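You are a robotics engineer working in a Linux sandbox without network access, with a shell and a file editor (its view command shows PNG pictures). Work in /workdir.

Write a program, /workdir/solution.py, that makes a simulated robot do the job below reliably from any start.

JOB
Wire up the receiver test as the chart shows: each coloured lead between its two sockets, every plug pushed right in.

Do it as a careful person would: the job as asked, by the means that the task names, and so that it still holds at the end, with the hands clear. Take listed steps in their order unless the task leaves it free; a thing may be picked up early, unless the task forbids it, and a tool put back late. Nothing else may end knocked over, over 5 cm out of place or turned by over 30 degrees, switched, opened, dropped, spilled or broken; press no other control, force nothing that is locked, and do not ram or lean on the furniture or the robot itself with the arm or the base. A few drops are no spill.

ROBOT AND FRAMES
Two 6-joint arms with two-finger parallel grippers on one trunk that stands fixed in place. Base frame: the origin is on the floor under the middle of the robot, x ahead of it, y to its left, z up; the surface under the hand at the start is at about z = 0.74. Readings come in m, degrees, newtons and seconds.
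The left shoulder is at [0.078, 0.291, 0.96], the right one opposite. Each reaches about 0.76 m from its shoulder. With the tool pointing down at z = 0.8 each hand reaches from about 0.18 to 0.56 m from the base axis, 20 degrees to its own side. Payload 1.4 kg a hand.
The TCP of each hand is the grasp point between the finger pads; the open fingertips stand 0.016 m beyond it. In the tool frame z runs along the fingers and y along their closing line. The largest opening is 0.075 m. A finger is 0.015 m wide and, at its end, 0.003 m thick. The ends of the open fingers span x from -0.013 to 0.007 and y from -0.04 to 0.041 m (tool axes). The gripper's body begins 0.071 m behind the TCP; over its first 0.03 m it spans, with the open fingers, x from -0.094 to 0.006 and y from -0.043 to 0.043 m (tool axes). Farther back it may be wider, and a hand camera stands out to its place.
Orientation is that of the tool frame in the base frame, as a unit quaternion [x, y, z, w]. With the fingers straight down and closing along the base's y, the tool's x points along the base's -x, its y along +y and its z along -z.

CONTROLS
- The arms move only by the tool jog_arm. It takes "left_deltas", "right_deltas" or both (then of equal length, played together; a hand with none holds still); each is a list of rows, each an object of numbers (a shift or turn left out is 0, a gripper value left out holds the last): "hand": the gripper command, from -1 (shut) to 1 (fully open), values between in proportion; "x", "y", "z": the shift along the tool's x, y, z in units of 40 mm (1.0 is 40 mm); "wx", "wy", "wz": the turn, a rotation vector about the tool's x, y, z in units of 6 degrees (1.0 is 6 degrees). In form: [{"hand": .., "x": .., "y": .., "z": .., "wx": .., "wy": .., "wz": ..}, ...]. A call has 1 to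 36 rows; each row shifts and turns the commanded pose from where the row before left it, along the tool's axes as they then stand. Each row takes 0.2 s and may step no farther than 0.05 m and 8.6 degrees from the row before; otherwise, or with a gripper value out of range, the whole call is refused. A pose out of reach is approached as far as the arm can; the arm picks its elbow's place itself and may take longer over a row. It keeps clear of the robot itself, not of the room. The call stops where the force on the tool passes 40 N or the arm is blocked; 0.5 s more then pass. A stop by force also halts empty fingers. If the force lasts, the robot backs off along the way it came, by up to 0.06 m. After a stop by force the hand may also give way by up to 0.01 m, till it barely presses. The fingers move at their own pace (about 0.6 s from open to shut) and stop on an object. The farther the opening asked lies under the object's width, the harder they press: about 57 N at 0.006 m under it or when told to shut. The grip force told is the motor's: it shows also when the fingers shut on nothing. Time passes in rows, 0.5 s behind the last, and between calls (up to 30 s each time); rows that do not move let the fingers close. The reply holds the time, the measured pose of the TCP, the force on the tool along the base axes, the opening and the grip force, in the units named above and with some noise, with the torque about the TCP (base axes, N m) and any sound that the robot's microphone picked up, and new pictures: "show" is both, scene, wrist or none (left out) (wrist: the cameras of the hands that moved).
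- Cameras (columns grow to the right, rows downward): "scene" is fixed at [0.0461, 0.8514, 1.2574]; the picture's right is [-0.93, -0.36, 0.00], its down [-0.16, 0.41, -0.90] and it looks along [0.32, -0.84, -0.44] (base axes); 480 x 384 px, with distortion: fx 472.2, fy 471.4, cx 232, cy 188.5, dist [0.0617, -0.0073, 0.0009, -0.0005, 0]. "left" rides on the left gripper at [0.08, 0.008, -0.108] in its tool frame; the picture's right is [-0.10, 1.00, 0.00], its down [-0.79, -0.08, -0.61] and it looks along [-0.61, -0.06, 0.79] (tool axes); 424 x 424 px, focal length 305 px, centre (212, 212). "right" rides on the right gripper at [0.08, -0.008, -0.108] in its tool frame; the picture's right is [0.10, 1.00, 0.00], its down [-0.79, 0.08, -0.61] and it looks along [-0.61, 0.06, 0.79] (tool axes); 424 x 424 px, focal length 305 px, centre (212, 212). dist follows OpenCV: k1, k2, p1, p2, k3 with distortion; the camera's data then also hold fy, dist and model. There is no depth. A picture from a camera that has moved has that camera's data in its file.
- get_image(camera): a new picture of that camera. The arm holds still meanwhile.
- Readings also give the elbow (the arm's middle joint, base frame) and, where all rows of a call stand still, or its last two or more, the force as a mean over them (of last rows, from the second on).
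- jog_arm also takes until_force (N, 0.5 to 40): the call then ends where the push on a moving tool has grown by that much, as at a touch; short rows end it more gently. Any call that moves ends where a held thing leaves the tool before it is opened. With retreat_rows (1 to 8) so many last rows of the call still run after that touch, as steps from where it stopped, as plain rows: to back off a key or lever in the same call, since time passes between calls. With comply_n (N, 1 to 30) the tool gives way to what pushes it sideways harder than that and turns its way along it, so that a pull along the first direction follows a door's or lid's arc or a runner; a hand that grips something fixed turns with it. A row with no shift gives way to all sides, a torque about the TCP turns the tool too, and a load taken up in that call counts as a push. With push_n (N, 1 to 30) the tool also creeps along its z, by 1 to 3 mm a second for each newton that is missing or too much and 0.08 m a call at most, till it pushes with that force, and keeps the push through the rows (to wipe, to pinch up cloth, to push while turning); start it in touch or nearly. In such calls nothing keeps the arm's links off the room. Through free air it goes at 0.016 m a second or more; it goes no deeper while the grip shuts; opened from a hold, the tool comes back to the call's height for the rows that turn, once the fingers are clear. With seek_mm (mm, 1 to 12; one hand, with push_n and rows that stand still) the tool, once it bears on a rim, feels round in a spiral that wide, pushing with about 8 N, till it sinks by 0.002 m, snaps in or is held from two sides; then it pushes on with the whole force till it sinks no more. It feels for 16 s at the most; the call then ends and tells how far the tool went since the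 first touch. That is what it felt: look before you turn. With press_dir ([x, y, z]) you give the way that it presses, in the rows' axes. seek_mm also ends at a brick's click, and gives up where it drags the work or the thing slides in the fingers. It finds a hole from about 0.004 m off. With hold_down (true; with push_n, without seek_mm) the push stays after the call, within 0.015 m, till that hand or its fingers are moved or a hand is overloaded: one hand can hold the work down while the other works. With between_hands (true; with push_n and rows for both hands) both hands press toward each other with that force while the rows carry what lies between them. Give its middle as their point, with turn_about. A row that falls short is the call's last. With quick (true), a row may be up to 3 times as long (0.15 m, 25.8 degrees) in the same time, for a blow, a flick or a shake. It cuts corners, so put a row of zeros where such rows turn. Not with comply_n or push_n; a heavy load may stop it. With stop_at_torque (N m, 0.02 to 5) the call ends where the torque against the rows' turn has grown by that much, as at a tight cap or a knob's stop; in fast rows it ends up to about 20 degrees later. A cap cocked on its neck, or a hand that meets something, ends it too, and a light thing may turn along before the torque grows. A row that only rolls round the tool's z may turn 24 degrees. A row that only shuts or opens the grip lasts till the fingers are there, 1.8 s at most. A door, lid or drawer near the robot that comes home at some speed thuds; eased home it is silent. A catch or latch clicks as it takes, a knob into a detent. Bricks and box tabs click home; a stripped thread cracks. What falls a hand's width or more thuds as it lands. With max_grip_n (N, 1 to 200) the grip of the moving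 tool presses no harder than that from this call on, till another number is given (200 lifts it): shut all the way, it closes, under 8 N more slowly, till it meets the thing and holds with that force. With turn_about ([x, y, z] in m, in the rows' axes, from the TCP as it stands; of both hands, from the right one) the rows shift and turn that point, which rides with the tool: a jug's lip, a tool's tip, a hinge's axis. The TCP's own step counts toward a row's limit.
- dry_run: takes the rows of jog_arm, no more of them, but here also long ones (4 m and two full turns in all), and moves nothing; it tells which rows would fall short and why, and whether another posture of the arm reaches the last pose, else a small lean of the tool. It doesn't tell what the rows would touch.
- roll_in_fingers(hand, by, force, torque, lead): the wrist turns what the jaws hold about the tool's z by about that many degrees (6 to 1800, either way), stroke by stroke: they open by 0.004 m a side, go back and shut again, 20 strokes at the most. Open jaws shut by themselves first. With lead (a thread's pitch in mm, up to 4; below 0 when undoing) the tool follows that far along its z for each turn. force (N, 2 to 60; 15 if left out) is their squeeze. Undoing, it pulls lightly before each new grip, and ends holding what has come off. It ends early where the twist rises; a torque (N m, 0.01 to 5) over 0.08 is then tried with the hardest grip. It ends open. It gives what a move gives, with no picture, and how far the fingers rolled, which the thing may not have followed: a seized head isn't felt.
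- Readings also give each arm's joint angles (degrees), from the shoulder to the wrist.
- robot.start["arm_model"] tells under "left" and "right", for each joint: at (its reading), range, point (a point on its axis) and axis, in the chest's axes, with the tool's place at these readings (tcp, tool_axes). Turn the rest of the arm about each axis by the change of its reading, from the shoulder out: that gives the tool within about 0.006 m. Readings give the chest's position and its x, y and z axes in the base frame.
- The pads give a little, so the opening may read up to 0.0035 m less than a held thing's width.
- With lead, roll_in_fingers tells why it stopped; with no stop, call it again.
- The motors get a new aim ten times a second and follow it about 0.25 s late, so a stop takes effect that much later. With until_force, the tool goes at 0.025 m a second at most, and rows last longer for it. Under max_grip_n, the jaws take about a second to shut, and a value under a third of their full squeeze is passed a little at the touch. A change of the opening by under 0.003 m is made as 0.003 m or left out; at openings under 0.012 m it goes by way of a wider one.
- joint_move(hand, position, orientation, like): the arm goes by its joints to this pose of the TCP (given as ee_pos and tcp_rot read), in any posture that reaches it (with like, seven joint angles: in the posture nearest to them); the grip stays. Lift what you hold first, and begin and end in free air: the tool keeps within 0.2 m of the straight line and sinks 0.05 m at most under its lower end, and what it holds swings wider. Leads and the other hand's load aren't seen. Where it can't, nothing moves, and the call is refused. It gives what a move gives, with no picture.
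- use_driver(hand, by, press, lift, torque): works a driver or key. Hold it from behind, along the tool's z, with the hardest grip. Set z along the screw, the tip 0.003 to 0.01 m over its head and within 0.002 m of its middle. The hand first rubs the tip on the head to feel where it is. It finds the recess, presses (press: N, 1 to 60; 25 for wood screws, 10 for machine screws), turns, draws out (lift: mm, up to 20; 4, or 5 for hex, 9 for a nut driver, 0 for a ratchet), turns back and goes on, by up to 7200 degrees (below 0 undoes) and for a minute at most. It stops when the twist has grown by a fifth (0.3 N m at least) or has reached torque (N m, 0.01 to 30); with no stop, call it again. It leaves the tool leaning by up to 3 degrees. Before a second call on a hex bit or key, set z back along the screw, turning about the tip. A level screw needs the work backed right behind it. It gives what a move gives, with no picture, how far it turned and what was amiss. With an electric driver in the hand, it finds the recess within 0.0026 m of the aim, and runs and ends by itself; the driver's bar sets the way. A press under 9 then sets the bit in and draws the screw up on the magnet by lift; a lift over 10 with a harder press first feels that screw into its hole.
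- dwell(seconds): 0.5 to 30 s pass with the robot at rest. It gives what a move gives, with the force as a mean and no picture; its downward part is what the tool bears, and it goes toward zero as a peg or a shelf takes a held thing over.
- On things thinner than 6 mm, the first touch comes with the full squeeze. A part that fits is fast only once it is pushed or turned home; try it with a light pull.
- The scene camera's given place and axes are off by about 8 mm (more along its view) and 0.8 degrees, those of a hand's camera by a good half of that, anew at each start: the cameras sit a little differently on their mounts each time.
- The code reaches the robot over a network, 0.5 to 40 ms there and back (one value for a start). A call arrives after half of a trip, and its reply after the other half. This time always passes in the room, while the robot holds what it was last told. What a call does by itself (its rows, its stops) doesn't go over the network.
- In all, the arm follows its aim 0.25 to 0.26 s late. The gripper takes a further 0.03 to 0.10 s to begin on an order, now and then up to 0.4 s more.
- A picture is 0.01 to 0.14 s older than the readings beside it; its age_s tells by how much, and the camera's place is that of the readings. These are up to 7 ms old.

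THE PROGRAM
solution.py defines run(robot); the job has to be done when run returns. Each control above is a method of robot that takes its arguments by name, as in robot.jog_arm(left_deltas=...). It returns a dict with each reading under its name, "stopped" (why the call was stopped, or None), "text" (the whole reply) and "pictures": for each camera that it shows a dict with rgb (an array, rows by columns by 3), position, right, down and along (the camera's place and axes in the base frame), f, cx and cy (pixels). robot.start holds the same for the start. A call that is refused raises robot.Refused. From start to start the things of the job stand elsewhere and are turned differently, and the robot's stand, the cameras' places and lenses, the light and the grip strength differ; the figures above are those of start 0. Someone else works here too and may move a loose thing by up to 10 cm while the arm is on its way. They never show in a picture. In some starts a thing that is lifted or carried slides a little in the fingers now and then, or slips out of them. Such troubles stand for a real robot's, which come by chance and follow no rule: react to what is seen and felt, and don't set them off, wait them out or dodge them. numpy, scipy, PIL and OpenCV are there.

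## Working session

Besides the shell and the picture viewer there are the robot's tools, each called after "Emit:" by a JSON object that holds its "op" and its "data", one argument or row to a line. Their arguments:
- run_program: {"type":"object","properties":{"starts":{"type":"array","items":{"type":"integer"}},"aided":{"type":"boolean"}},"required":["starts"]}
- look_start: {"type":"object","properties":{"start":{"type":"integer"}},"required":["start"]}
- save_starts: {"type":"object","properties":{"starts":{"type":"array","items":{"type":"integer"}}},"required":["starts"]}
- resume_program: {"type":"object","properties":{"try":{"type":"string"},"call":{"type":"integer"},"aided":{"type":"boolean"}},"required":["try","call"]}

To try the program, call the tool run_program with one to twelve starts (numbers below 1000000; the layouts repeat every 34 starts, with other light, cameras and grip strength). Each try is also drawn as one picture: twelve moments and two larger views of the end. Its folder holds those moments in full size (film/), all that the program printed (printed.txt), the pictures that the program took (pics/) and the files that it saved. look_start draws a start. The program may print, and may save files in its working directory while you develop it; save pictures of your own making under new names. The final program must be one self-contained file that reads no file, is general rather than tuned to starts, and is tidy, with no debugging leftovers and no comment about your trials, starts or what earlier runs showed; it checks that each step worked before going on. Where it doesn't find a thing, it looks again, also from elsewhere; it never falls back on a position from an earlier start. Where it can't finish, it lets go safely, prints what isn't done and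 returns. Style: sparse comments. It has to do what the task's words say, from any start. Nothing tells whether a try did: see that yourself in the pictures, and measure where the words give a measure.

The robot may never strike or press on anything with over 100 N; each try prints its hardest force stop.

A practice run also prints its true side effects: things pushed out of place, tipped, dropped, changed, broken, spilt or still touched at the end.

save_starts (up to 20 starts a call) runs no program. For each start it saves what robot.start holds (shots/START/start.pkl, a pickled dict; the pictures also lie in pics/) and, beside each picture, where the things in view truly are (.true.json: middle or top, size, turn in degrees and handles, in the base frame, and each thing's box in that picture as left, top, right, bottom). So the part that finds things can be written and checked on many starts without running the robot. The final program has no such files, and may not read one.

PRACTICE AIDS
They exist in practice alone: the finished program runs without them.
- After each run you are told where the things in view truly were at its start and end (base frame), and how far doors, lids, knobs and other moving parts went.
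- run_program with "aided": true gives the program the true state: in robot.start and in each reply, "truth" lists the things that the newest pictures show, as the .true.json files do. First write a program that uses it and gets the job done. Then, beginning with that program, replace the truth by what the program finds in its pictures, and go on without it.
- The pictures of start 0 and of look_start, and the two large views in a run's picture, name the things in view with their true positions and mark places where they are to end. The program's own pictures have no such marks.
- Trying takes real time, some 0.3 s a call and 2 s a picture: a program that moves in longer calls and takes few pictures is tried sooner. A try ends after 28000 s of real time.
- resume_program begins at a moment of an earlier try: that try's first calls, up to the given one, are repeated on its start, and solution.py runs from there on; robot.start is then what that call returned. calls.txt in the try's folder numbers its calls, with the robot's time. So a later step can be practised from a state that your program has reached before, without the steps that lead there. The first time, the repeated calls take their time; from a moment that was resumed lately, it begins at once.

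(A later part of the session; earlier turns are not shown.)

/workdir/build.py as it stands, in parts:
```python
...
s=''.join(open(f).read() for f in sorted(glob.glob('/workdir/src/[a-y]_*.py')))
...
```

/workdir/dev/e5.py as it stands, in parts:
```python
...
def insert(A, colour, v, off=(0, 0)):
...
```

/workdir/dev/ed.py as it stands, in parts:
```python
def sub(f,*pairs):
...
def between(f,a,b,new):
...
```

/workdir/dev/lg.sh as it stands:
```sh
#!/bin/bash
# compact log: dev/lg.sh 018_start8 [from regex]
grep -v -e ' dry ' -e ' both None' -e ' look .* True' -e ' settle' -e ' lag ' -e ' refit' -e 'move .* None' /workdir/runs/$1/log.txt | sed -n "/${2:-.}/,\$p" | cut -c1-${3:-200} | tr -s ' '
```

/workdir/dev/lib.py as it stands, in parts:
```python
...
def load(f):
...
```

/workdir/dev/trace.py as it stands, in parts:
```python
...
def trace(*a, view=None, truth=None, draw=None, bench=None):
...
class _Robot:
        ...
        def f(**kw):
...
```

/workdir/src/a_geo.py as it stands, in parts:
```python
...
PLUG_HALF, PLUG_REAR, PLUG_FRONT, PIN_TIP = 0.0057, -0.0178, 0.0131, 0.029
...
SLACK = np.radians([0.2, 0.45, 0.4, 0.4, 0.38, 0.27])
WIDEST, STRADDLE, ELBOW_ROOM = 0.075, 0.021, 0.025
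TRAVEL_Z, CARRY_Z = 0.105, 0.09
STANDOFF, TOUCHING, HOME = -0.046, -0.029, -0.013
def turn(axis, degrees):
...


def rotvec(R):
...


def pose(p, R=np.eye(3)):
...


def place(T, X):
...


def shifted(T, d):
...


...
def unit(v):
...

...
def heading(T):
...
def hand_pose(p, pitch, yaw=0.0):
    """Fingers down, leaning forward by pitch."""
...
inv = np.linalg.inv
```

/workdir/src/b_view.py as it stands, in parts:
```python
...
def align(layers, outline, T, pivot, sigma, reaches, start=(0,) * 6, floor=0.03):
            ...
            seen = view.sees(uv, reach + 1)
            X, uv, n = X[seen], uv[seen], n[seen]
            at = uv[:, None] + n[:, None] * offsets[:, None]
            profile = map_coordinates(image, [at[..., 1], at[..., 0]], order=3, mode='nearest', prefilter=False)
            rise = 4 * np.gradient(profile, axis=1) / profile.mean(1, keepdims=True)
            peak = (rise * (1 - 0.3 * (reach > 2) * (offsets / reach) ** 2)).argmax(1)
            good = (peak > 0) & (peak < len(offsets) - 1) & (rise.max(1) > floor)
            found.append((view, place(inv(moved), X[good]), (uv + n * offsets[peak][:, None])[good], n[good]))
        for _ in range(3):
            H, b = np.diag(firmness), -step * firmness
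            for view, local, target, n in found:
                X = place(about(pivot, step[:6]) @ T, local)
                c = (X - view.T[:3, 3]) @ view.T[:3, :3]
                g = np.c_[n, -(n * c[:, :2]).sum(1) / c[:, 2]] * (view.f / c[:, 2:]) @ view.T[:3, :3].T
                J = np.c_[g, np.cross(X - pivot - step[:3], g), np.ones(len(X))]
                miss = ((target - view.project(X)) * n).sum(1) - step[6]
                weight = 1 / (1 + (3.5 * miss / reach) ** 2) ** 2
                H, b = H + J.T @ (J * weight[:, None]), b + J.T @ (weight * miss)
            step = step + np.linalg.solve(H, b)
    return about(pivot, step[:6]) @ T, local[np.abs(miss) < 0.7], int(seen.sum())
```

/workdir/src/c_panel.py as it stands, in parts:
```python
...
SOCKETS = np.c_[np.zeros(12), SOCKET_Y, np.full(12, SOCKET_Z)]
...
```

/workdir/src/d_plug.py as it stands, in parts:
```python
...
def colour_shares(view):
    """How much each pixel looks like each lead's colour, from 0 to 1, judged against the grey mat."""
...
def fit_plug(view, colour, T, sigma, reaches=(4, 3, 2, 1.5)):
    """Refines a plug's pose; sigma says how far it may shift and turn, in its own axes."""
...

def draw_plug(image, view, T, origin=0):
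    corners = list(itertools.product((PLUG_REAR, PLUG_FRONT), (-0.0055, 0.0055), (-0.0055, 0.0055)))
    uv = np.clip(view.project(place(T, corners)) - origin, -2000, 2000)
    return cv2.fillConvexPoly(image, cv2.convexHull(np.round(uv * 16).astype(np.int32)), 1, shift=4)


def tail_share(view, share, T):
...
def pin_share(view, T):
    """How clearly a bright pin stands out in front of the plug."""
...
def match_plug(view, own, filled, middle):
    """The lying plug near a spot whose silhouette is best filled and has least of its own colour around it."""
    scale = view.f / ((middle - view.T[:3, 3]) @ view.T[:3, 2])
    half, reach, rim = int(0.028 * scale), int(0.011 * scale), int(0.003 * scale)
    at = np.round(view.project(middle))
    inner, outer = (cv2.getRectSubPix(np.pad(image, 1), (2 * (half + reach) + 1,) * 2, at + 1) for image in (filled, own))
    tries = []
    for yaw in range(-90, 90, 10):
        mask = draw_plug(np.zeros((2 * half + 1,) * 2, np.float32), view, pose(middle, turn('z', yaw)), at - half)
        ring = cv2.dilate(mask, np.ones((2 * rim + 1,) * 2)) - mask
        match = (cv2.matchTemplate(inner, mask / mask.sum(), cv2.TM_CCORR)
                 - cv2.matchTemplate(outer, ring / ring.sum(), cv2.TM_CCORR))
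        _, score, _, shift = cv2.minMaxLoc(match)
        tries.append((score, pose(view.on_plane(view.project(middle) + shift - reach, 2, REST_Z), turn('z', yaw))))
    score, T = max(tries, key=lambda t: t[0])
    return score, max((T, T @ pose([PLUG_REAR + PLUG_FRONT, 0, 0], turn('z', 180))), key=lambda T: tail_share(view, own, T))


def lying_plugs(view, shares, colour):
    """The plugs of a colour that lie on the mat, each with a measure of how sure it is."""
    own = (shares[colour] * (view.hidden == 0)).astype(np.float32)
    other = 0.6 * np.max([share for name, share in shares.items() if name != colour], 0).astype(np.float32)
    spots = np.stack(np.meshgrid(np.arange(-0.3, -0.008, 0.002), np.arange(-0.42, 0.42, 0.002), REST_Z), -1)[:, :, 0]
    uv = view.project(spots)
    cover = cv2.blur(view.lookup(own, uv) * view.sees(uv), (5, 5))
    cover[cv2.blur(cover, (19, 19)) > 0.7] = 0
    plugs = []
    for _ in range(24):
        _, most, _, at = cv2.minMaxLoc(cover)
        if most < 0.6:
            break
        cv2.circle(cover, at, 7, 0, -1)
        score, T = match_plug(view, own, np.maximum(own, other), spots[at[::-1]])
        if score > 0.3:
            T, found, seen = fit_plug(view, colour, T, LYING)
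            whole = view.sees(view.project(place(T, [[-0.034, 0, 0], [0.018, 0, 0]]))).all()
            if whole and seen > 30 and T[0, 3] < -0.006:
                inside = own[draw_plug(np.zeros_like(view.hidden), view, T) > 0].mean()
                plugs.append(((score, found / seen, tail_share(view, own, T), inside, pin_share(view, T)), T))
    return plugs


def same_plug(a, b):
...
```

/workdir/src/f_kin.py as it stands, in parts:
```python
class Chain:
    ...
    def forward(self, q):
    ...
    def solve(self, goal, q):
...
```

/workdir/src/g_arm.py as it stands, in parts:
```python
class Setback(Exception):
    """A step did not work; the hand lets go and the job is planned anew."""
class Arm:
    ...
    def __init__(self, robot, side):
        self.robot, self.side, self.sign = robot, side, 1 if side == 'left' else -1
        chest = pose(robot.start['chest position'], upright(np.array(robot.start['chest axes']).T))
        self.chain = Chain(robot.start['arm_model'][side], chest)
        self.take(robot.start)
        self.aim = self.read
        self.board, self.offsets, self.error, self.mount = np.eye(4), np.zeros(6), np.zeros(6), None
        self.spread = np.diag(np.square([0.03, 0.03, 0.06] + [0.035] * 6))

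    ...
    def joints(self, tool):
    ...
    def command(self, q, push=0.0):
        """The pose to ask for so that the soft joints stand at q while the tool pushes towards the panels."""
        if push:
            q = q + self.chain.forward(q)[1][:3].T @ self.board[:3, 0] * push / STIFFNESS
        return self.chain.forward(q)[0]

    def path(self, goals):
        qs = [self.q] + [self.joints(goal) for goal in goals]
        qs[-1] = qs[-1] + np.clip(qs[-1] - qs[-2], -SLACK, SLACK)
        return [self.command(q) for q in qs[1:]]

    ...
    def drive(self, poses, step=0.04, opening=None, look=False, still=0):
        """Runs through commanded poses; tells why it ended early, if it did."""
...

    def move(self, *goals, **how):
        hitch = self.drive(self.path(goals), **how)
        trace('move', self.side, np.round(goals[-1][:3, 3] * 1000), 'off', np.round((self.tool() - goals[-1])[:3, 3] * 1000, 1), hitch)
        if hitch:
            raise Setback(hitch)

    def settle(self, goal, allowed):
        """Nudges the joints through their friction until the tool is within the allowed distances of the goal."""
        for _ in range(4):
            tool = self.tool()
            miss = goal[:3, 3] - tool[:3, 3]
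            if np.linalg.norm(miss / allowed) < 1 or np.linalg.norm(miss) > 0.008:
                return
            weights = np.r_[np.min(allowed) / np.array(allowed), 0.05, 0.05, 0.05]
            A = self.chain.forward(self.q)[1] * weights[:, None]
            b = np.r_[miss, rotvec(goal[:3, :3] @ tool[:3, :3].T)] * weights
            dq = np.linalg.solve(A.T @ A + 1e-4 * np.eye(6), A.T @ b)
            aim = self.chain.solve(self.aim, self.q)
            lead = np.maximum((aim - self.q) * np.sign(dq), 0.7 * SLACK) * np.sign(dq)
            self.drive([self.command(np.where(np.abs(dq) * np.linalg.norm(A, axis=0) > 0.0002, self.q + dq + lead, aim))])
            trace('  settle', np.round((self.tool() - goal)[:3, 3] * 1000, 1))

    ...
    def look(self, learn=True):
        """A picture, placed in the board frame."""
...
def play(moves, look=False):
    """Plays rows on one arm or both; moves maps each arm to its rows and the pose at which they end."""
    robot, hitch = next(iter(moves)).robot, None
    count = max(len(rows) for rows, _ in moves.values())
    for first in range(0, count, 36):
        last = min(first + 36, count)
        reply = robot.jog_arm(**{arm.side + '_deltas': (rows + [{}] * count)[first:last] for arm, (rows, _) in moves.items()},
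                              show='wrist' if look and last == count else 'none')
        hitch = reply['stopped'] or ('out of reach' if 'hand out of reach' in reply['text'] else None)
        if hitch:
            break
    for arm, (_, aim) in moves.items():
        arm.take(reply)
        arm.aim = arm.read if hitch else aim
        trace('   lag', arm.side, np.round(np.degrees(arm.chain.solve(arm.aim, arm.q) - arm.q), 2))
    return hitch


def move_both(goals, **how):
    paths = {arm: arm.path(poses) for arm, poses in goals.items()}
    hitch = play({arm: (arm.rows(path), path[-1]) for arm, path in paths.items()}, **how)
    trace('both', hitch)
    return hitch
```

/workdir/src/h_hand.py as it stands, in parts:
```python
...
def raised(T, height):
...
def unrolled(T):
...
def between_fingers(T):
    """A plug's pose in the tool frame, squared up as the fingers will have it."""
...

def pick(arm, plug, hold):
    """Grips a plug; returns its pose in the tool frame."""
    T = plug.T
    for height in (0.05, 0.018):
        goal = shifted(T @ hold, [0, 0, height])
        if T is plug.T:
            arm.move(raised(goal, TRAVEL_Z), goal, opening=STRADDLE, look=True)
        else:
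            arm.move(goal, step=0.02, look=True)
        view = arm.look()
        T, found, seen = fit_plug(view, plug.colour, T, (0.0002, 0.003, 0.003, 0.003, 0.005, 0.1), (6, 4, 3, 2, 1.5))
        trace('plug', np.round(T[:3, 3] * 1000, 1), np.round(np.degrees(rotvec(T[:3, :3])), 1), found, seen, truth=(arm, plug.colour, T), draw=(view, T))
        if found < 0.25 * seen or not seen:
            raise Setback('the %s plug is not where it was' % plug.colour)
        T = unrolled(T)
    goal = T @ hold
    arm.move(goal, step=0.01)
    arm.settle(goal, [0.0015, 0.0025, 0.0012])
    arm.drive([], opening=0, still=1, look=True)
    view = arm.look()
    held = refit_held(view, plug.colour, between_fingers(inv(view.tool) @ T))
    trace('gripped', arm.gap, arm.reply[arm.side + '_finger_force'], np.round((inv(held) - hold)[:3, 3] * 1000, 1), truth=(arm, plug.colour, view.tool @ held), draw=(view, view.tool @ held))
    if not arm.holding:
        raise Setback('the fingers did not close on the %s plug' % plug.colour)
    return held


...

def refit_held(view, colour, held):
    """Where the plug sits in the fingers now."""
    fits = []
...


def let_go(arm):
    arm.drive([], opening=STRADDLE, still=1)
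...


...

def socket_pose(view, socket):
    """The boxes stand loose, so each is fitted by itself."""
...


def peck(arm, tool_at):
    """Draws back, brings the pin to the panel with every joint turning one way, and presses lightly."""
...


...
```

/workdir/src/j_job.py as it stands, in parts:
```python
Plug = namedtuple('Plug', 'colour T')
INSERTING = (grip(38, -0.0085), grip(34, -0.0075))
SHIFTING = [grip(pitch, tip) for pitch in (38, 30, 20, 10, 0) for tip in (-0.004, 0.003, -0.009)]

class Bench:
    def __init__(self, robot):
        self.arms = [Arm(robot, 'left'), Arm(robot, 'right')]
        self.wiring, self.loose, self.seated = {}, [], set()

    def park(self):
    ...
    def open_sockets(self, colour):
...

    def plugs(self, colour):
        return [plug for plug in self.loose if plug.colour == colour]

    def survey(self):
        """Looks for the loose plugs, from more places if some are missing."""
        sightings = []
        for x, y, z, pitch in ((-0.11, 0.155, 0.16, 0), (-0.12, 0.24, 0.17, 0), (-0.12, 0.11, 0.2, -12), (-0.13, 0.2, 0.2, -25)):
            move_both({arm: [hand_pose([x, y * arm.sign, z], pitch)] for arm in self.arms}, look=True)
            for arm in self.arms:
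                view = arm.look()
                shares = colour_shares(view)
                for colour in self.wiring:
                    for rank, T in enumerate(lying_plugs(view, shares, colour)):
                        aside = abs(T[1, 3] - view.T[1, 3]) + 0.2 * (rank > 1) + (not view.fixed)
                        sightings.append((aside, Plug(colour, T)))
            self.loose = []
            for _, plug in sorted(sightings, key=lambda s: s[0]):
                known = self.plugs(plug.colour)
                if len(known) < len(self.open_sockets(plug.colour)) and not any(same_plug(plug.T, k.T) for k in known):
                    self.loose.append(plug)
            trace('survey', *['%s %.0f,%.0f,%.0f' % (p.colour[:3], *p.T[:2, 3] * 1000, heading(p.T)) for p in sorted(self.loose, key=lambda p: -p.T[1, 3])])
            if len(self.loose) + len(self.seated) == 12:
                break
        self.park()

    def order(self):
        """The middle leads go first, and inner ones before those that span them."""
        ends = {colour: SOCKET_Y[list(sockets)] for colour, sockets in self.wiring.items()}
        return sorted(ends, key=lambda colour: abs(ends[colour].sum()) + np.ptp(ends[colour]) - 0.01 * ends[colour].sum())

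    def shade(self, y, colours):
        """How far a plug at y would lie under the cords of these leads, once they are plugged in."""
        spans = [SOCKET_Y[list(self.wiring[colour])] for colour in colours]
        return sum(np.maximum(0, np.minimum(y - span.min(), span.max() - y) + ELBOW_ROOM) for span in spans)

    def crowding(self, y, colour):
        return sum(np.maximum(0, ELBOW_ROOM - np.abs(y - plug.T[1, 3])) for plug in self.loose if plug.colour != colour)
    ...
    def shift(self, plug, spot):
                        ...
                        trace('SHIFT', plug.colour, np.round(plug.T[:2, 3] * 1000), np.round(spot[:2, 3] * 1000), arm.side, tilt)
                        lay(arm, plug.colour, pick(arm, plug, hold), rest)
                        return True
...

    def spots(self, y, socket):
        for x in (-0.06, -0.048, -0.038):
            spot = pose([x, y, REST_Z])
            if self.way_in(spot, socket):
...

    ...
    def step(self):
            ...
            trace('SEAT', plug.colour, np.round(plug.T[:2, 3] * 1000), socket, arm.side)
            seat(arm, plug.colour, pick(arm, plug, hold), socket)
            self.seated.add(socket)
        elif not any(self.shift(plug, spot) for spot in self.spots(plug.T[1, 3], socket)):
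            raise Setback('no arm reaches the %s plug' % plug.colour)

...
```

```bash
cd /workdir
python3 - <<'E'
import sys; sys.path.insert(0,'dev')
from ed import *
sub('src/d_plug.py',"""    return score, max((T, T @ pose([PLUG_REAR + PLUG_FRONT, 0, 0], turn('z', 180))), key=lambda T: tail_share(view, own, T))""",
"""    ways = T, T @ pose([PLUG_REAR + PLUG_FRONT, 0, 0], turn('z', 180))
    return score, max(ways, key=lambda T: tail_share(view, own, T) + pin_share(view, T))""",
"plugs.append(((score, found / seen, tail_share(view, own, T), inside, pin_share(view, T)), T))","plugs.append((score + inside + found / seen + tail_share(view, own, T) + pin_share(view, T), T))")
sub('src/a_geo.py',"WIDEST, STRADDLE, ELBOW_ROOM = 0.075, 0.021, 0.025","WIDEST, RELEASE, ELBOW_ROOM = 0.075, 0.018, 0.025")
sub('src/g_arm.py',"""        self.spread = np.diag""","""        self.sag, self.drift, self.held = np.zeros(6), np.zeros(2), None
        self.spread = np.diag""",
"return self.chain.forward(q)[0]\n","return self.chain.forward(q + self.sag)[0]\n",
"""        qs[-1] = qs[-1] + np.clip(qs[-1] - qs[-2], -SLACK, SLACK)
""","""        self.bound_for = qs[-1]
        qs[-1] = qs[-1] + np.clip(qs[-1] - qs[-2], -SLACK, SLACK)
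""",
"""    def move(self, *goals, **how):
""","""    def note_sag(self):
        self.sag = self.sag + 0.4 * np.clip(self.bound_for - self.q, -0.03, 0.03)
        trace('   lag', self.side, np.round(np.degrees(self.bound_for - self.q), 2), np.round(np.degrees(self.sag), 2))

    def move(self, *goals, free=True, **how):
""","""            raise Setback(hitch)
""","""            raise Setback(hitch)
        if free:
            self.note_sag()
""","aim = self.chain.solve(self.aim, self.q)\n","aim = self.chain.solve(self.aim, self.q) - self.sag\n",
"""        for _ in range(4):
            tool = self.tool()
            miss = goal[:3, 3] - tool[:3, 3]
            if np.linalg.norm(miss / allowed) < 1 or np.linalg.norm(miss) > 0.008:""","""        for _ in range(3):
            tool = self.tool()
            miss = goal[:3, 3] - tool[:3, 3]
            if np.linalg.norm(miss / allowed) < 1 or np.linalg.norm(miss) > 0.008:""",
"""        arm.aim = arm.read if hitch else aim
        trace('   lag', arm.side, np.round(np.degrees(arm.chain.solve(arm.aim, arm.q) - arm.q), 2))
""","""        arm.aim = arm.read if reply['stopped'] or last < count or arm.side + ' hand out of reach' in reply['text'] else aim
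""",
"""    trace('both', hitch)
""","""    trace('both', hitch)
    for arm in goals if not hitch else ():
        arm.note_sag()
""")
between('src/h_hand.py','def pick(','def refit_held(','''def straddle(T, hold, obstacles):
    """The opening and sideways shift that put each finger midway between the plug and its neighbour."""
    x, y, _ = place(inv(T), obstacles).T
    beside = (x > hold[0, 3] - 0.008) & (x < hold[0, 3] + 0.018)
    left, right = ((np.min(side * y[beside & (side * y > 0.011)], initial=0.025) + PLUG_HALF) / 2 - 0.0013 for side in (1, -1))
    return left + right, (left - right) / 2


def aim_at(arm, colour, T):
    """The plug's pose as the hand's camera sees it now."""
    view = arm.look()
    T, found, seen = fit_plug(view, colour, T, (0.0002, 0.003, 0.003, 0.003, 0.005, 0.1), (6, 4, 3, 2, 1.5))
    trace('plug', np.round(T[:3, 3] * 1000, 1), np.round(np.degrees(rotvec(T[:3, :3])), 1), found, seen, truth=(arm, colour, T), draw=(view, T))
    if found <= 0.25 * seen:
        raise Setback('the %s plug is not where it was' % colour)
    return unrolled(T)


def pick(arm, plug, hold, obstacles):
    """Grips a plug and notes its pose in the tool frame."""
    opening, aside = straddle(plug.T, hold, obstacles)
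    around = shifted(hold, [0, aside, 0])
    above = shifted(plug.T @ around, [0, 0, 0.05])
    arm.move(raised(above, TRAVEL_Z), above, opening=opening, look=True)
    T = aim_at(arm, plug.colour, plug.T)
    for _ in range(3):
        arm.move(shifted(T @ around, [0, 0, 0.017]), step=0.02, look=True)
        T = aim_at(arm, plug.colour, T)
        arm.settle(shifted(T @ around, [0, 0, 0.017]), [0.004, 0.002, 0.006])
        arm.move(T @ around, step=0.01, free=False)
        arm.settle(T @ around, [0.0015, 0.003, 0.0015])
        if (arm.tool() - T @ around)[2, 3] < 0.003:
            break
        trace('BLOCKED', np.round((arm.tool() - T @ around)[:3, 3] * 1000, 1))
    else:
        raise Setback('the fingers do not get down beside the %s plug' % plug.colour)
    arm.drive([], opening=0, still=1, look=True)
    view = arm.look()
    held = refit_held(view, plug.colour, between_fingers(inv(view.tool) @ T))
    trace('gripped', arm.gap, round(opening * 1000), round(aside * 1000, 1), np.round((inv(held) - hold)[:3, 3] * 1000, 1), truth=(arm, plug.colour, view.tool @ held), draw=(view, view.tool @ held))
    if not arm.holding or (np.abs(inv(held) - hold)[:3, 3] > 0.004).any():
        raise Setback('the fingers did not close well on the %s plug' % plug.colour)
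    arm.held = held


def carry(arm, colour, goal):
    """Takes the held plug to a pose by way of the free air above the cords."""
    goal = goal @ inv(arm.held)
    arm.move(raised(arm.tool(), CARRY_Z), raised(goal, CARRY_Z), goal, step=0.025, look=True)
    if not arm.holding:
        raise Setback('the %s plug slipped out' % colour)
    view = arm.look()
    before, arm.held = arm.held, refit_held(view, colour, arm.held)
    trace('held', np.round((inv(before) @ arm.held)[:3, 3] * 1000, 1), np.round(np.degrees(rotvec((inv(before) @ arm.held)[:3, :3])), 1), truth=(arm, colour, view.tool @ arm.held), draw=(view, view.tool @ arm.held))
    return view


''')
between('src/h_hand.py','def let_go(','def socket_pose(','''def let_go(arm, look=False):
    arm.drive([], opening=max(RELEASE, arm.gap), still=1)
    tool, arm.held = arm.tool(), None
    arm.move(shifted(tool, [0, 0, 0.02]), raised(shifted(tool, [0, 0, 0.05]), TRAVEL_Z), step=0.02, look=look)


def lay(arm, colour, spot):
    carry(arm, colour, shifted(spot, [0, 0, 0.02]))
    goal = spot @ inv(arm.held)
    arm.move(goal, step=0.01, free=False)
    arm.settle(goal, [0.002, 0.0015, 0.003])
    let_go(arm)


''')
between('src/h_hand.py','def peck(',None,'''def plug_in_socket(view, colour, socket):
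    """The pose of the plug that sticks in a socket, the share of its outline that was found, and how much is in sight."""
    hole = socket_pose(view, socket)
    fits = [fit_plug(view, colour, hole @ pose([x, 0, 0]), (0.002, 0.0002, 0.0002, 0.1, 0.005, 0.005), (3, 2, 1.5))
            for x in np.arange(HOME, TOUCHING, -0.003)]
    T, found, seen = max(fits, key=lambda fit: fit[1])
    trace('inspect', socket, np.round((inv(hole) @ T)[:3, 3] * 1000, 1), [f[1] for f in fits], seen, draw=(view, T))
    return T, (inv(hole) @ T)[0, 3], found / max(seen, 1), seen


def press(arm, poses, still=0):
    """Tells whether the plug was heard to snap in."""
    hitch = arm.drive(poses, look=True, still=still)
    snapped = 'snap' in arm.reply['text']
    if hitch and not snapped:
        raise Setback(hitch)
    return snapped


def peck(arm, tool_at):
    """Draws back, brings the pin to the panel with every joint turning one way, and presses lightly."""
    touch = arm.joints(tool_at(TOUCHING + 0.002))
    way = (touch - arm.joints(tool_at(TOUCHING - 0.008))) / 0.01
    lead = SLACK * np.sign(way)
    back = arm.command(touch - np.sign(way) * np.maximum(0.01 * np.abs(way), 0.014) - lead)
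    near, there = (arm.command(touch + d * way + lead) for d in (-0.005, 0))
    firm = [arm.command(touch + lead, 3), arm.command(touch + 0.003 * way + lead, 7)]
    return press(arm, [back, back, near, near, there, there] + firm, still=1)


def push(arm, tool_at, force):
    """Pushes and eases off again within one call."""
    up = [*np.arange(10, force, 4), force, force, force]
    poses = [arm.command(arm.joints(tool_at(min(HOME, TOUCHING + f / 750))), f) for f in up]
    poses += [arm.command(arm.joints(tool_at(HOME)), f) for f in np.linspace(force - 4, 1, 4)]
    trace('push', force)
    return press(arm, poses)


def pin_tip(arm, colour, socket):
    """Where the held plug's pin ends, from the socket's mouth; and the line of sight to it."""
    if not arm.holding:
        raise Setback('the %s plug slipped out' % colour)
    view = arm.look(learn=False)
    trace('  refit would', np.round((inv(arm.held) @ refit_held(view, colour, arm.held))[:3, 3] * 1000, 1))
    tip = place(view.tool @ arm.held, [PIN_TIP, 0, 0])
    trace('tip', np.round(place(inv(socket_pose(view, socket)), tip) * 1000, 1), 'drift', np.round(arm.drift * 1000, 1), truth=(arm, colour, view.tool @ arm.held), draw=(view, view.tool @ arm.held))
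    return place(inv(socket_pose(view, socket)), tip), unit(tip - view.T[:3, 3])


def push_home(arm, colour, socket, tool_at, depth):
    """Pushes harder and harder while the pin goes on in; tells whether it snapped, and how deep it is."""
    first = depth
    for force in (21, 26, 31):
        if push(arm, tool_at, force):
            return True, HOME - TOUCHING
        depth = pin_tip(arm, colour, socket)[0][0]
        if depth < min(first + 0.002, 0.006):
            break
    return False, depth


def seat(arm, colour, socket):
    """Pecks until the pin is in, then pushes; after each miss the picture and the places tried guide the next peck."""
    hole = socket_pose(carry(arm, colour, pose(SOCKETS[socket] + [STANDOFF, 0, 0])), socket)
    steps = np.arange(-24, 25) * 0.00025
    grid = np.stack(np.meshgrid(steps, steps), -1)
    belief, target = (1 + ((grid / [0.001, 0.0016]) ** 2).sum(-1)) ** -2.5, np.zeros(2)

    def tool_at(x):
        return hole @ pose([x, *(target - arm.drift)]) @ inv(arm.held)

    for attempt in range(14):
        if peck(arm, tool_at):
            return True
        tip, sight = pin_tip(arm, colour, socket)
        if tip[0] > 0.0025 and np.linalg.norm(tip[1:]) < 0.006:
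            snapped, depth = push_home(arm, colour, socket, tool_at, tip[0])
            if depth > 0.006:
                return snapped
        slide = -0.7 * np.clip(tip[0], -0.002, 0.004) * sight / sight[0]
        arm.held = shifted(arm.held, slide @ arm.tool()[:3, :3] * [1, 0, 1])
        tip = tip + slide
        arm.drift = arm.drift + max(1 / (attempt + 1.2), 0.5) * (tip[1:] - target)
        if np.linalg.norm(arm.drift) > 0.014:
            break
        belief = belief * (1 - 0.9 * np.exp(-(np.linalg.norm(grid - tip[1:], axis=-1) / 0.0013) ** 4))
        target = grid.reshape(-1, 2)[cv2.GaussianBlur(belief, (0, 0), 3).argmax()]
    arm.drift = np.zeros(2)
    arm.move(shifted(arm.tool(), [-0.02, 0, 0]), step=0.01)
    raise Setback('the %s plug found no hole' % colour)
''')
between('src/j_job.py','    def survey(','    def order(','''    def survey(self):
        """Looks for the loose plugs, from more places if some are missing."""
        sightings = []
        for x, y, z, pitch in OUTLOOKS:
            move_both({arm: [hand_pose([x, y * arm.sign, z], pitch)] for arm in self.arms}, look=True)
            for arm in self.arms:
                view = arm.look()
                for socket, T in self.seated.items():
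                    draw_plug(view.hidden, view, T, grown=0.002)
                shares = colour_shares(view)
                for colour in filter(self.open_sockets, self.wiring):
                    sightings += [(sure - abs(T[1, 3] - view.T[1, 3]) - 0.5 * (not view.fixed), Plug(colour, T))
                                  for sure, T in lying_plugs(view, shares, colour)]
            self.loose, doubts = [], False
            for sure, plug in sorted(sightings, key=lambda s: -s[0]):
                known = self.plugs(plug.colour)
                if (sure > 2.9 and len(known) < len(self.open_sockets(plug.colour))
                        and not any(same_plug(plug.T, other.T) for other in known)):
                    self.loose.append(plug)
                    doubts = sure < 3.4
            trace('survey', doubts, *['%s %.0f,%.0f,%.0f' % (p.colour[:3], *p.T[:2, 3] * 1000, heading(p.T)) for p in sorted(self.loose, key=lambda p: -p.T[1, 3])])
            if len(self.loose) + len(self.seated) == 12 and not doubts:
                break
        self.park()

    def obstacles(self, plug):
        """Points along the sides of the other plugs and the near part of their cords."""
        body = [[x, y, 0] for x in np.linspace(PLUG_REAR, PLUG_FRONT, 8) for y in (-PLUG_HALF, PLUG_HALF)]
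        cord = [[x, y, 0] for x in np.arange(-0.085, PLUG_REAR, 0.004) for y in (-0.003, 0.003)]
        others = [other.T for other in self.loose] + list(self.seated.values())
        return np.vstack([place(T, body + cord) for T in others if T is not plug.T] + [np.ones(3)])

''')
sub('src/d_plug.py',"def draw_plug(image, view, T, origin=0):\n    corners = list(itertools.product((PLUG_REAR, PLUG_FRONT), (-0.0055, 0.0055), (-0.0055, 0.0055)))",
"def draw_plug(image, view, T, origin=0, grown=0.0):\n    sides = (-0.0055 - grown, 0.0055 + grown)\n    corners = list(itertools.product((PLUG_REAR - 4 * grown, PLUG_FRONT + grown), sides, sides))")
sub('src/j_job.py',"= {}, [], set()","= {}, [], {}","SHIFTING = [","OUTLOOKS = ((-0.11, 0.155, 0.16, 0), (-0.12, 0.23, 0.17, 0), (-0.1, 0.1, 0.15, 5), (-0.16, 0.2, 0.18, 0))\nSHIFTING = [",
"lay(arm, plug.colour, pick(arm, plug, hold), rest)","pick(arm, plug, hold, self.obstacles(plug))\n                        lay(arm, plug.colour, rest)",
"""        for x in (-0.06, -0.048, -0.038):
""","""        \"\"\"Spots at y from which a plug can be taken to its socket; beside another plug it is best set ahead.\"\"\"
        close = [plug for plug in self.loose if 0.01 < abs(plug.T[1, 3] - y) < 0.03 and plug.colour != self.lead_of(socket)]
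        for x in (-0.04, -0.062) if close else (-0.062, -0.05, -0.039):
""","    def plugs(self","""    def lead_of(self, socket):
        return next(colour for colour, sockets in self.wiring.items() if socket in sockets)

    def plugs(self""",
"""            seat(arm, plug.colour, pick(arm, plug, hold), socket)
            self.seated.add(socket)
""","""            pick(arm, plug, hold, self.obstacles(plug))
            snapped = seat(arm, plug.colour, socket)
            let_go(arm, look=True)
            T, x, share, seen = plug_in_socket(arm.look(), plug.colour, socket)
            if snapped or share > 0.4:
                self.seated[socket] = T
""")
E
python3 build.py 18
```

```text
(no output)
```

Emit:
{"op": "run_program", "data": {
  "starts": [8],
  "aided": true
}}

```text
start 8: the program ran to its end; ended at 320 s after 226 calls; force stops 0; side effects: none; picture: runs/020_start8/film.png
truly, at the start (base frame, m): red test lead middle [0.344, 0.35, 0.753]; red banana plug middle [0.431, 0.381, 0.756], turned -89.0 degrees; red banana plug middle [0.432, 0.323, 0.756], turned -89.0 degrees; black test lead middle [0.348, 0.13, 0.753]; black banana plug middle [0.435, 0.161, 0.756], turned -89.0 degrees; black banana plug middle [0.436, 0.103, 0.756], turned -89.0 degrees; yellow test lead middle [0.346, 0.24, 0.753]; yellow banana plug middle [0.433, 0.271, 0.756], turned -89.0 degrees; yellow banana plug middle [0.434, 0.213, 0.756], turned -89.0 degrees; green test lead middle [0.351, -0.089, 0.753]; green banana plug middle [0.438, -0.059, 0.756], turned -89.0 degrees; green banana plug middle [0.439, -0.117, 0.756], turned -89.0 degrees; blue test lead middle [0.349, 0.02, 0.753]; blue banana plug middle [0.436, 0.051,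 0.756], turned -89.0 degrees; blue banana plug middle [0.437, -0.007, 0.756], turned -89.0 degrees; white test lead middle [0.353, -0.199, 0.753]
truly, at the end (base frame, m): red test lead middle [0.344, 0.35, 0.753]; red banana plug middle [0.431, 0.381, 0.756], turned -89.0 degrees; red banana plug middle [0.432, 0.323, 0.756], turned -89.0 degrees; black test lead middle [0.386, 0.243, 0.791]; black banana plug middle [0.471, 0.272, 0.801], turned -91.0 degrees; black banana plug middle [0.474, 0.219, 0.802], turned -88.0 degrees; yellow test lead middle [0.407, 0.091, 0.789]; yellow banana plug middle [0.482, 0.054, 0.802], turned -90.0 degrees; yellow banana plug middle [0.481, 0.139, 0.802], turned -87.0 degrees; green test lead middle [0.409, 0.057, 0.792]; green banana plug middle [0.483, 0.099, 0.802], turned -87.0 degrees; blue test lead middle [0.363, -0.028, 0.753]; blue banana plug middle [0.44, -0.01, 0.756], turned -98.0 degrees; blue banana plug middle [0.458, -0.034, 0.756], turned -82.0 degrees; white test lead middle [0.353, -0.199, 0.753]; white banana plug middle [0.44, -0.169, 0.756], turned -89.0 degrees
Plugs seated: 4 of 12
```

```bash
cd /workdir; dev/lg.sh 020_start8 . 170 | grep -v -e ' plug ' -e STEP | sed 's/survey False.*//' | grep -v '^ [0-9]* [0-9.]* $' | cut -d' ' -f2,4- | head -150
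```

```text
2 search left True True #1
2 search right True True #2
8 SHIFT black [-63. 84.] [-40. 112.] left 0
12 gripped 0.0109 28 0.0 [-0.9 0. -1.7] | true-est [0.6 0.2 0.2] 90
13 held [0. 0. 0.] [0. 0. 0.] | true-est [ 0.1 -0.3 0.2] 90
22 SHIFT black [-61. 31.] [-62. 88.] left 0
26 gripped 0.0109 28 0.0 [-1.3 0. -2. ] | true-est [ 0.3 -1. 0.6] 90
27 held [-0. 0. 0.] [ 0. -0. 0.] | true-est [-0.2 -0. 0.6] 90
36 SHIFT blue [-63. -84.] [ -40. -112.] right 0
40 gripped 0.0109 28 0.0 [-0.7 0. -0.9] | true-est [-0.2 -0.1 0.3] 90
41 held [-0. 0. -0.] [0. 0. 0.] | true-est [0.6 0.3 0.2] 90
50 SHIFT blue [-60. -30.] [-62. -88.] left 0
54 gripped 0.0109 28 0.0 [ 0.2 0. -0.2] | true-est [-0.1 1.1 -0.4] 90
55 held [ 0. 0. -0.1] [0. 0. 0.] | true-est [0.2 0.3 0.5] 90
62 SEAT yellow [-62. 136.] 4 left
67 gripped 0.0109 23 2.6 [0.4 0. 0.2] | true-est [-0.7 -0.5 0.4] 91
68 held [ 0. 0. -0.] [0. 0. 0.] | true-est [-0.9 -0.4 1.1] 91
69 tip [-1.2 -3. -1.5] drift [0. 0.] | true-est [-0.9 0.2 1.1] 90
70 tip [ 5.6 0.3 -0.8] drift [-2.5 -1.5] | true-est [-1.6 -0.1 0.9] 91
70 push 21
71 tip [11.9 0.3 -0.9] drift [-2.5 -1.5] | true-est [-1.2 0.1 1.6] 90
71 push 26
72 tip [14.9 0.1 -0.4] drift [-2.5 -1.5] | true-est [-1. 0.2 1.4] 90
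72 push 31
73 STOPPED stopped in row 10 (left hand): the arm was blocked; the commanded pose is now the measured one
73 TEXT heard: snap
75 inspect 4 [-14.7 0. 0. ] [38, 44, 34, 29, 23, 23] 60
79 SEAT yellow [-57. 187.] 6 left
85 gripped 0.0109 28 0.0 [ 1.3 0. -2. ] | true-est [-0.9 1.1 1. ] 90
86 held [-0. 0. 0.1] [ 0. -0. 0.] | true-est [-2.6 -0.3 0.3] 91
87 tip [ 0.5 1.9 -1.6] drift [-2.5 -1.5] | true-est [-2. 0.3 1.1] 90
88 tip [ 4.5 0.1 -0.1] drift [-0.9 -2.7] | true-est [-1.4 0.9 1.3] 91
88 push 21
89 tip [11.8 0.1 -0.2] drift [-0.9 -2.7] | true-est [-1.7 0.1 1.3] 91
89 push 26
90 tip [12.4 0. -0.2] drift [-0.9 -2.7] | true-est [-1.3 0. 1.3] 91
90 push 31
91 tip [12.7 0. -0.2] drift [-0.9 -2.7] | true-est [-0.7 1. 1.2] 91
93 inspect 6 [-15.7 0.2 -0. ] [37, 38, 38, 29, 21, 21] 60
97 SEAT green [ -63. -136.] 7 right
102 gripped 0.0109 24 -2.0 [-1.1 0. -1.3] | true-est [ 0.1 -0.5 -0.6] 90
103 held [-0. 0. 0.8] [ 0. -0. 0.] | true-est [-0.9 0.8 -0.6] 90
104 tip [-1.1 -0.5 -1.5] drift [0. 0.] | true-est [-0.6 0.2 -0.5] 90
105 tip [6. 0.3 1. ] drift [-0.4 -1.4] | true-est [-1.5 0.1 0.5] 91
105 push 21
106 tip [13. 0.1 0.8] drift [-0.4 -1.4] | true-est [-1.4 0. 0.6] 91
106 push 26
107 TEXT heard: snap
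109 inspect 7 [-12.2 -0.2 0. ] [44, 31, 29, 26, 23, 21] 60
113 SEAT green [ -58. -188.] 5 right
118 gripped 0.0109 28 0.0 [-0.9 0. -1.7] | true-est [ 0.8 0. -0.5] 90
119 held [-0. 0. 0.2] [ 0. -0. 0.] | true-est [-0.1 0.5 0.5] 90
120 tip [-1.9 3.2 1.4] drift [-0.4 -1.4] | true-est [-0.2 0.5 0.3] 89
121 tip [ 4.3 -0.4 0.8] drift [ 2.4 -0.5] | true-est [ 0.1 -0. 0.8] 90
121 push 21
122 TEXT heard: snap
124 inspect 5 [-13.7 -0.1 -0. ] [40, 40, 35, 27, 26, 22] 60
128 SEAT black [-44. 114.] 1 left
134 BLOCKED [ 2.7 -0.3 3.3]
142 gripped 0.0109 23 2.7 [ 1.7 0. -1.7] | true-est [ 2.6 -1.2 -0.9] 91
143 held [ 0. 0. -1.8] [0. 0. 0.] | true-est [ 0.9 -0.8 0.8] 91
144 tip [ 3.6 0.1 -0.7] drift [-0.9 -2.7] | true-est [ 0.4 -1.1 1.9] 91
144 push 21
145 tip [ 9. 0.1 -0.6] drift [-0.9 -2.7] | true-est [ 1.7 -1.1 1.7] 90
145 push 26
146 tip [ 9.7 0.2 -0.6] drift [-0.9 -2.7] | true-est [ 2.1 -1.1 1.6] 90
146 push 31
147 STOPPED stopped in row 9 (left hand): the arm was blocked; the commanded pose is now the measured one
147 SETBACK stopped in row 9 (left hand): the arm was blocked; the commanded pose is now the measured one
156 SEAT black [-55. 97.] 2 left
160 gripped 0.0112 28 0.0 [8.2 0. 0.1] | true-est [ 2.5 -1.5 4.6] 88
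160 SETBACK the fingers did not close well on the black plug
169 SEAT black [-53. 99.] 2 left
173 gripped 0.0109 28 0.0 [ 7.8 0. -2.2] | true-est [ 1.2 -1.4 1.7] 89
173 SETBACK the fingers did not close well on the black plug
182 SEAT black [-52. 102.] 2 left
188 BLOCKED [11.4 -1.8 7. ]
195 gripped 0.0109 28 0.0 [-1.1 0. -0.7] | true-est [ 0.4 -1.2 1.6] 91
196 held [-0. 0. -0.] [ 0. -0. 0.] | true-est [-0.3 -1.5 1.1] 91
197 tip [-0.5 -2.1 1.6] drift [-0.9 -2.7] | true-est [-0.4 -0.6 1.2] 90
198 tip [10.8 -2.9 -1.4] drift [-2.7 -1.5] | true-est [-5.7 2.5 2. ] 91
198 push 21
199 tip [12.8 0.2 -1. ] drift [-2.7 -1.5] | true-est [-0.6 -0.8 1.8] 91
199 push 26
200 tip [13.9 0.2 -0.9] drift [-2.7 -1.5] | true-est [-0.7 -0.7 1.7] 91
200 push 31
201 STOPPED stopped in row 9 (left hand): the arm was blocked; the commanded pose is now the measured one
201 SETBACK stopped in row 9 (left hand): the arm was blocked; the commanded pose is now the measured one
204 look left False [-0. 0. 0.] [-0. 0. -0.] #118
206 survey True red -53,309,-2 red -57,244,-1 bla -14,18,92 blu -62,-87,-9 blu -44,-111,9 whi -64,-246,-0 whi -64,-304,-1
207 survey True red -53,309,-2 red -57,249,-1 bla -14,18,92 blu -62,-87,-9 blu -44,-111,9 whi -64,-246,-1 whi -64,-304,-0
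214 SETBACK no arm reaches the black plug
217 survey True red -52,308,-2 red -54,250,-2 bla -14,20,92 blu -62,-87,-8 blu -45,-111,8 whi -64,-246,0 whi -64,-304,-0
218 survey True red -52,308,-2 red -59,246,-0 bla -14,20,92 blu -62,-87,-8 blu -45,-111,8 whi -64,-246,0 whi -64,-304,-0
225 SETBACK no arm reaches the black plug
226 END real 546 s
```

View /workdir/runs/020_start8/film.png

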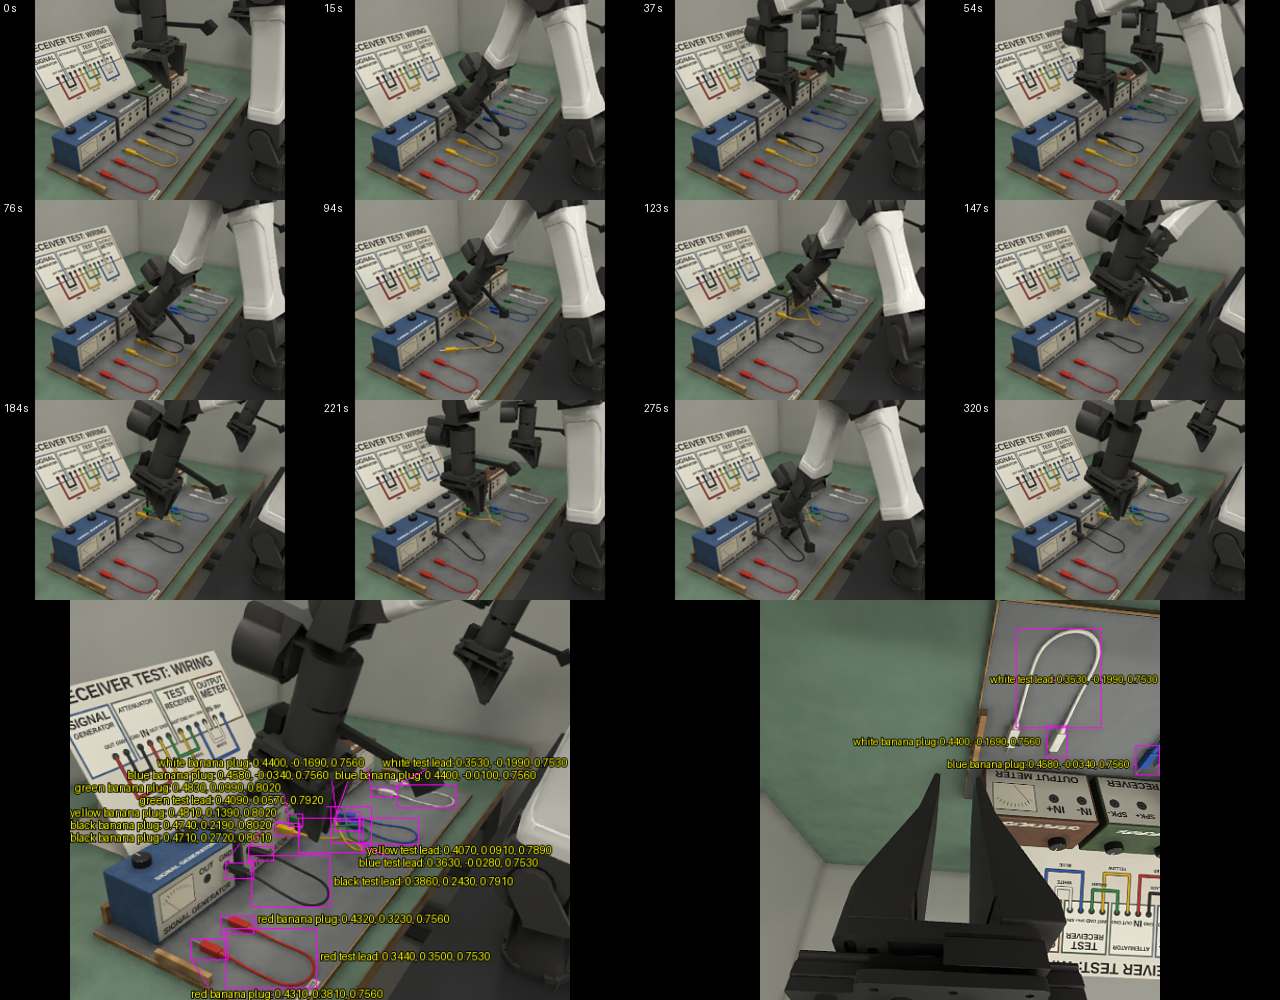

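```bash
cd /workdir; grep -n -B1 -e ' tip ' -e inspect runs/020_start8/log.txt | grep -v '^--' >/dev/null; grep -e 'look ' -e ' tip ' -e inspect -e ' push' runs/020_start8/log.txt | awk '/look/{l=$0;next}{print l; print $0}' | tr -s ' ' | cut -c1-90 | grep look | uniq | tail -32; sed -n '/STEP 9/,$p' runs/020_start8/log.txt | grep 'look' | tail -9 | tr -s ' '
```

```text
 69 83.0 look left True [-3.3 -3.8 -1. ] [-0.1 0.4 -0.6] #33
 70 85.6 look left True [-3. -3.6 -1.3] [-0.1 0.4 -0.4] #34
 71 88.2 look left True [-1.7 -1.6 -0.8] [0. 0.2 0.2] #35
 72 91.8 look left True [-1.9 -1.9 -0.8] [-0. 0.3 -0. ] #36
 75 96.9 look left True [-1. -2. -1.1] [ 0. -0.2 0.5] #37
 87 113.8 look left True [-3.3 -3.7 -1. ] [-0. 0.5 -0.6] #44
 88 116.4 look left True [-4.2 -4.1 -1.7] [ 0. -0.1 -0.4] #45
 89 119.0 look left True [-2.9 -2.8 -0.6] [ 0.1 -0.3 -0.3] #46
 90 122.6 look left True [-2.6 -2.6 -0.7] [ 0.1 -0.4 -0.4] #47
 91 126.6 look left True [-2.9 -2.8 -1. ] [ 0.1 -0.3 -0.4] #48
 93 128.8 look left True [-2.4 -1.7 -1.4] [ 0.2 -0.6 -0.1] #49
 104 144.3 look right True [-4.1 3.5 -1.6] [-0.1 -0.2 0.3] #56
 105 146.9 look right True [-4. 3.2 -1.9] [-0. -0.2 0.4] #57
 106 149.5 look right True [-2.2 2. -1.7] [-0.1 -0.4 -0. ] #58
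 109 155.4 look right True [-1.3 2.3 -2.5] [ 0. -0.5 -0.2] #59
 120 171.7 look right True [-5.5 4. -1.1] [-0. 0.2 0.7] #66
 121 174.3 look right True [-6. 4.1 -1.6] [ 0. -0.5 0.4] #67
 124 178.9 look right True [-4.3 2.6 -2.2] [-0.1 -0.7 0.3] #68
 144 200.5 look left True [-2.1 -1. -2.4] [-0.2 0.1 0. ] #76
 145 203.7 look left True [-1.7 1.1 -2. ] [-0.2 -0.7 0.3] #77
 146 207.3 look left True [-1.8 0.4 -1.9] [-0.2 -0.8 0.2] #78
 197 280.2 look left True [-3.1 -3. -1.4] [-0.1 0.3 0.1] #114
 198 282.9 look left True [ 2. -6.6 -1.7] [0.1 0.8 0.9] #115
 199 286.2 look left True [-1.6 -1.6 -0.8] [0.1 0.2 0.4] #116
 200 289.9 look left True [-1.3 -0.9 -0.7] [-0.1 0.1 0.5] #117
 207 304.3 look right True [1.4 0.6 0. ] [-0.4 -0.3 -0.4] #125
 215 308.8 look left True [2. 2.2 1.1] [ 0.1 0.4 -0.6] #126
 215 308.8 look right True [ 0.6 -0.6 -0.6] [ 0.1 -0.3 -0.1] #127
 216 310.9 look left True [-0.7 -0.8 0.8] [ 0.2 -0.3 0.2] #128
 216 310.9 look right True [ 0. -0.1 0.8] [ 0. 0.3 -0. ] #129
 217 313.2 look left True [-3.3 -4.8 -3.6] [-0.4 -0.3 0.3] #130
 217 313.2 look right True [-0.8 -0.4 -0.4] [0.2 0.3 0.3] #131
 218 316.2 look left True [-5.9 -6.2 1.6] [ 1.4 -1.1 1.1] #132
 218 316.2 look right True [0.2 1.2 0.1] [-0.1 -0.3 -0.1] #133
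```

View /workdir/runs/020_start8/film/11_320s.png

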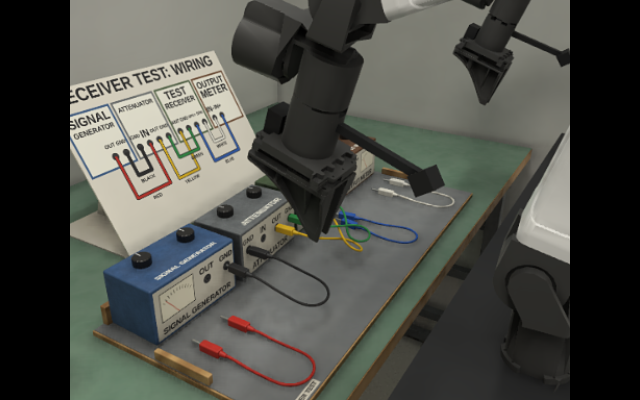

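```bash
cd /workdir; python3 dev/show.py 020_start8 a.png 3 1.25 3 126 128 78 117 49; python3 - <<'E'
import pickle,glob,numpy as np
for n in (3,33,34,35,36,37,44,45,46,47,48,49,58,59,68,76,77,78,79,114,115,116,117,118,126):
    d=pickle.load(open('/workdir/runs/020_start8/views/%03d.pkl'%n,'rb'))
    print(n,' '.join('%s%s/%s'%(t['name'][0:3],np.round(np.array(t['centre'])*1000).astype(int).tolist(),t.get('tilt')) for t in d['truth'] if 'banana' in t['name'] and t['centre'][2]>.79).replace(', ',','))
print(d['truth'][0]); print({t['name'] for t in d['truth']})
E
```

```text
3 
33 yel[467,139,801]/90
34 yel[473,142,801]/91
35 yel[480,142,802]/90
36 yel[483,142,802]/90
37 yel[483,142,802]/90
44 yel[469,56,801]/90 yel[483,142,802]/90
45 yel[474,55,802]/91 yel[483,142,802]/90
46 yel[481,54,802]/91 yel[483,142,802]/90
47 yel[482,54,802]/91 yel[483,142,802]/90
48 yel[483,55,802]/91 yel[483,142,802]/90
49 yel[482,55,802]/90 yel[483,142,802]/90
58 yel[482,54,802]/90 yel[483,142,802]/90 gre[483,14,802]/91
59 yel[482,54,802]/90 yel[483,142,802]/90 gre[487,14,802]/90
68 yel[482,54,802]/90 yel[485,141,802]/90 gre[487,14,802]/90 gre[486,101,802]/90
76 bla[471,269,802]/91 yel[482,54,802]/90 yel[485,141,802]/90 gre[487,14,802]/90 gre[486,101,802]/90
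77 bla[478,269,802]/90 yel[482,54,802]/90 yel[485,141,802]/90 gre[488,14,802]/90 gre[486,101,802]/90
78 bla[479,269,802]/90 yel[482,54,802]/90 yel[485,141,802]/90 gre[488,14,802]/90 gre[486,101,802]/90
79 bla[471,272,801]/91 yel[482,54,802]/90 yel[485,141,802]/90 gre[488,14,802]/90 gre[486,101,802]/90
114 bla[471,272,801]/91 bla[467,219,804]/90 yel[482,54,802]/90 yel[485,141,802]/90 gre[488,14,802]/90 gre[486,101,802]/90
115 bla[471,272,801]/91 bla[473,221,802]/91 yel[482,54,802]/90 yel[485,141,802]/90 gre[488,14,802]/90 gre[486,101,802]/90
116 bla[471,272,801]/91 bla[480,221,802]/91 yel[482,54,802]/90 yel[485,141,802]/90 gre[488,14,802]/90 gre[486,101,802]/90
117 bla[471,272,801]/91 bla[481,221,802]/91 yel[482,54,802]/90 yel[485,141,802]/90 gre[488,14,802]/90 gre[486,101,802]/90
118 bla[471,272,801]/91 bla[474,219,802]/90 yel[482,54,802]/90 yel[481,139,802]/90 gre[488,14,802]/90 gre[483,99,802]/90
126 bla[471,272,801]/91 bla[474,219,802]/90 yel[482,54,802]/90 yel[481,139,802]/90 gre[488,14,802]/90 gre[483,99,802]/90
{'name': 'red test lead', 'centre': [0.344, 0.35, 0.753], 'corners': [[0.303, 0.37, 0.752], [0.303, 0.329, 0.752], [0.405, 0.322, 0.756], [0.404, 0.38, 0.756]], 'top_z': 0.756}
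{'black banana plug', 'yellow test lead', 'red banana plug', 'green test lead', 'blue banana plug', 'green banana plug', 'black test lead', 'red test lead', 'blue test lead', 'white test lead', 'yellow banana plug'}
```

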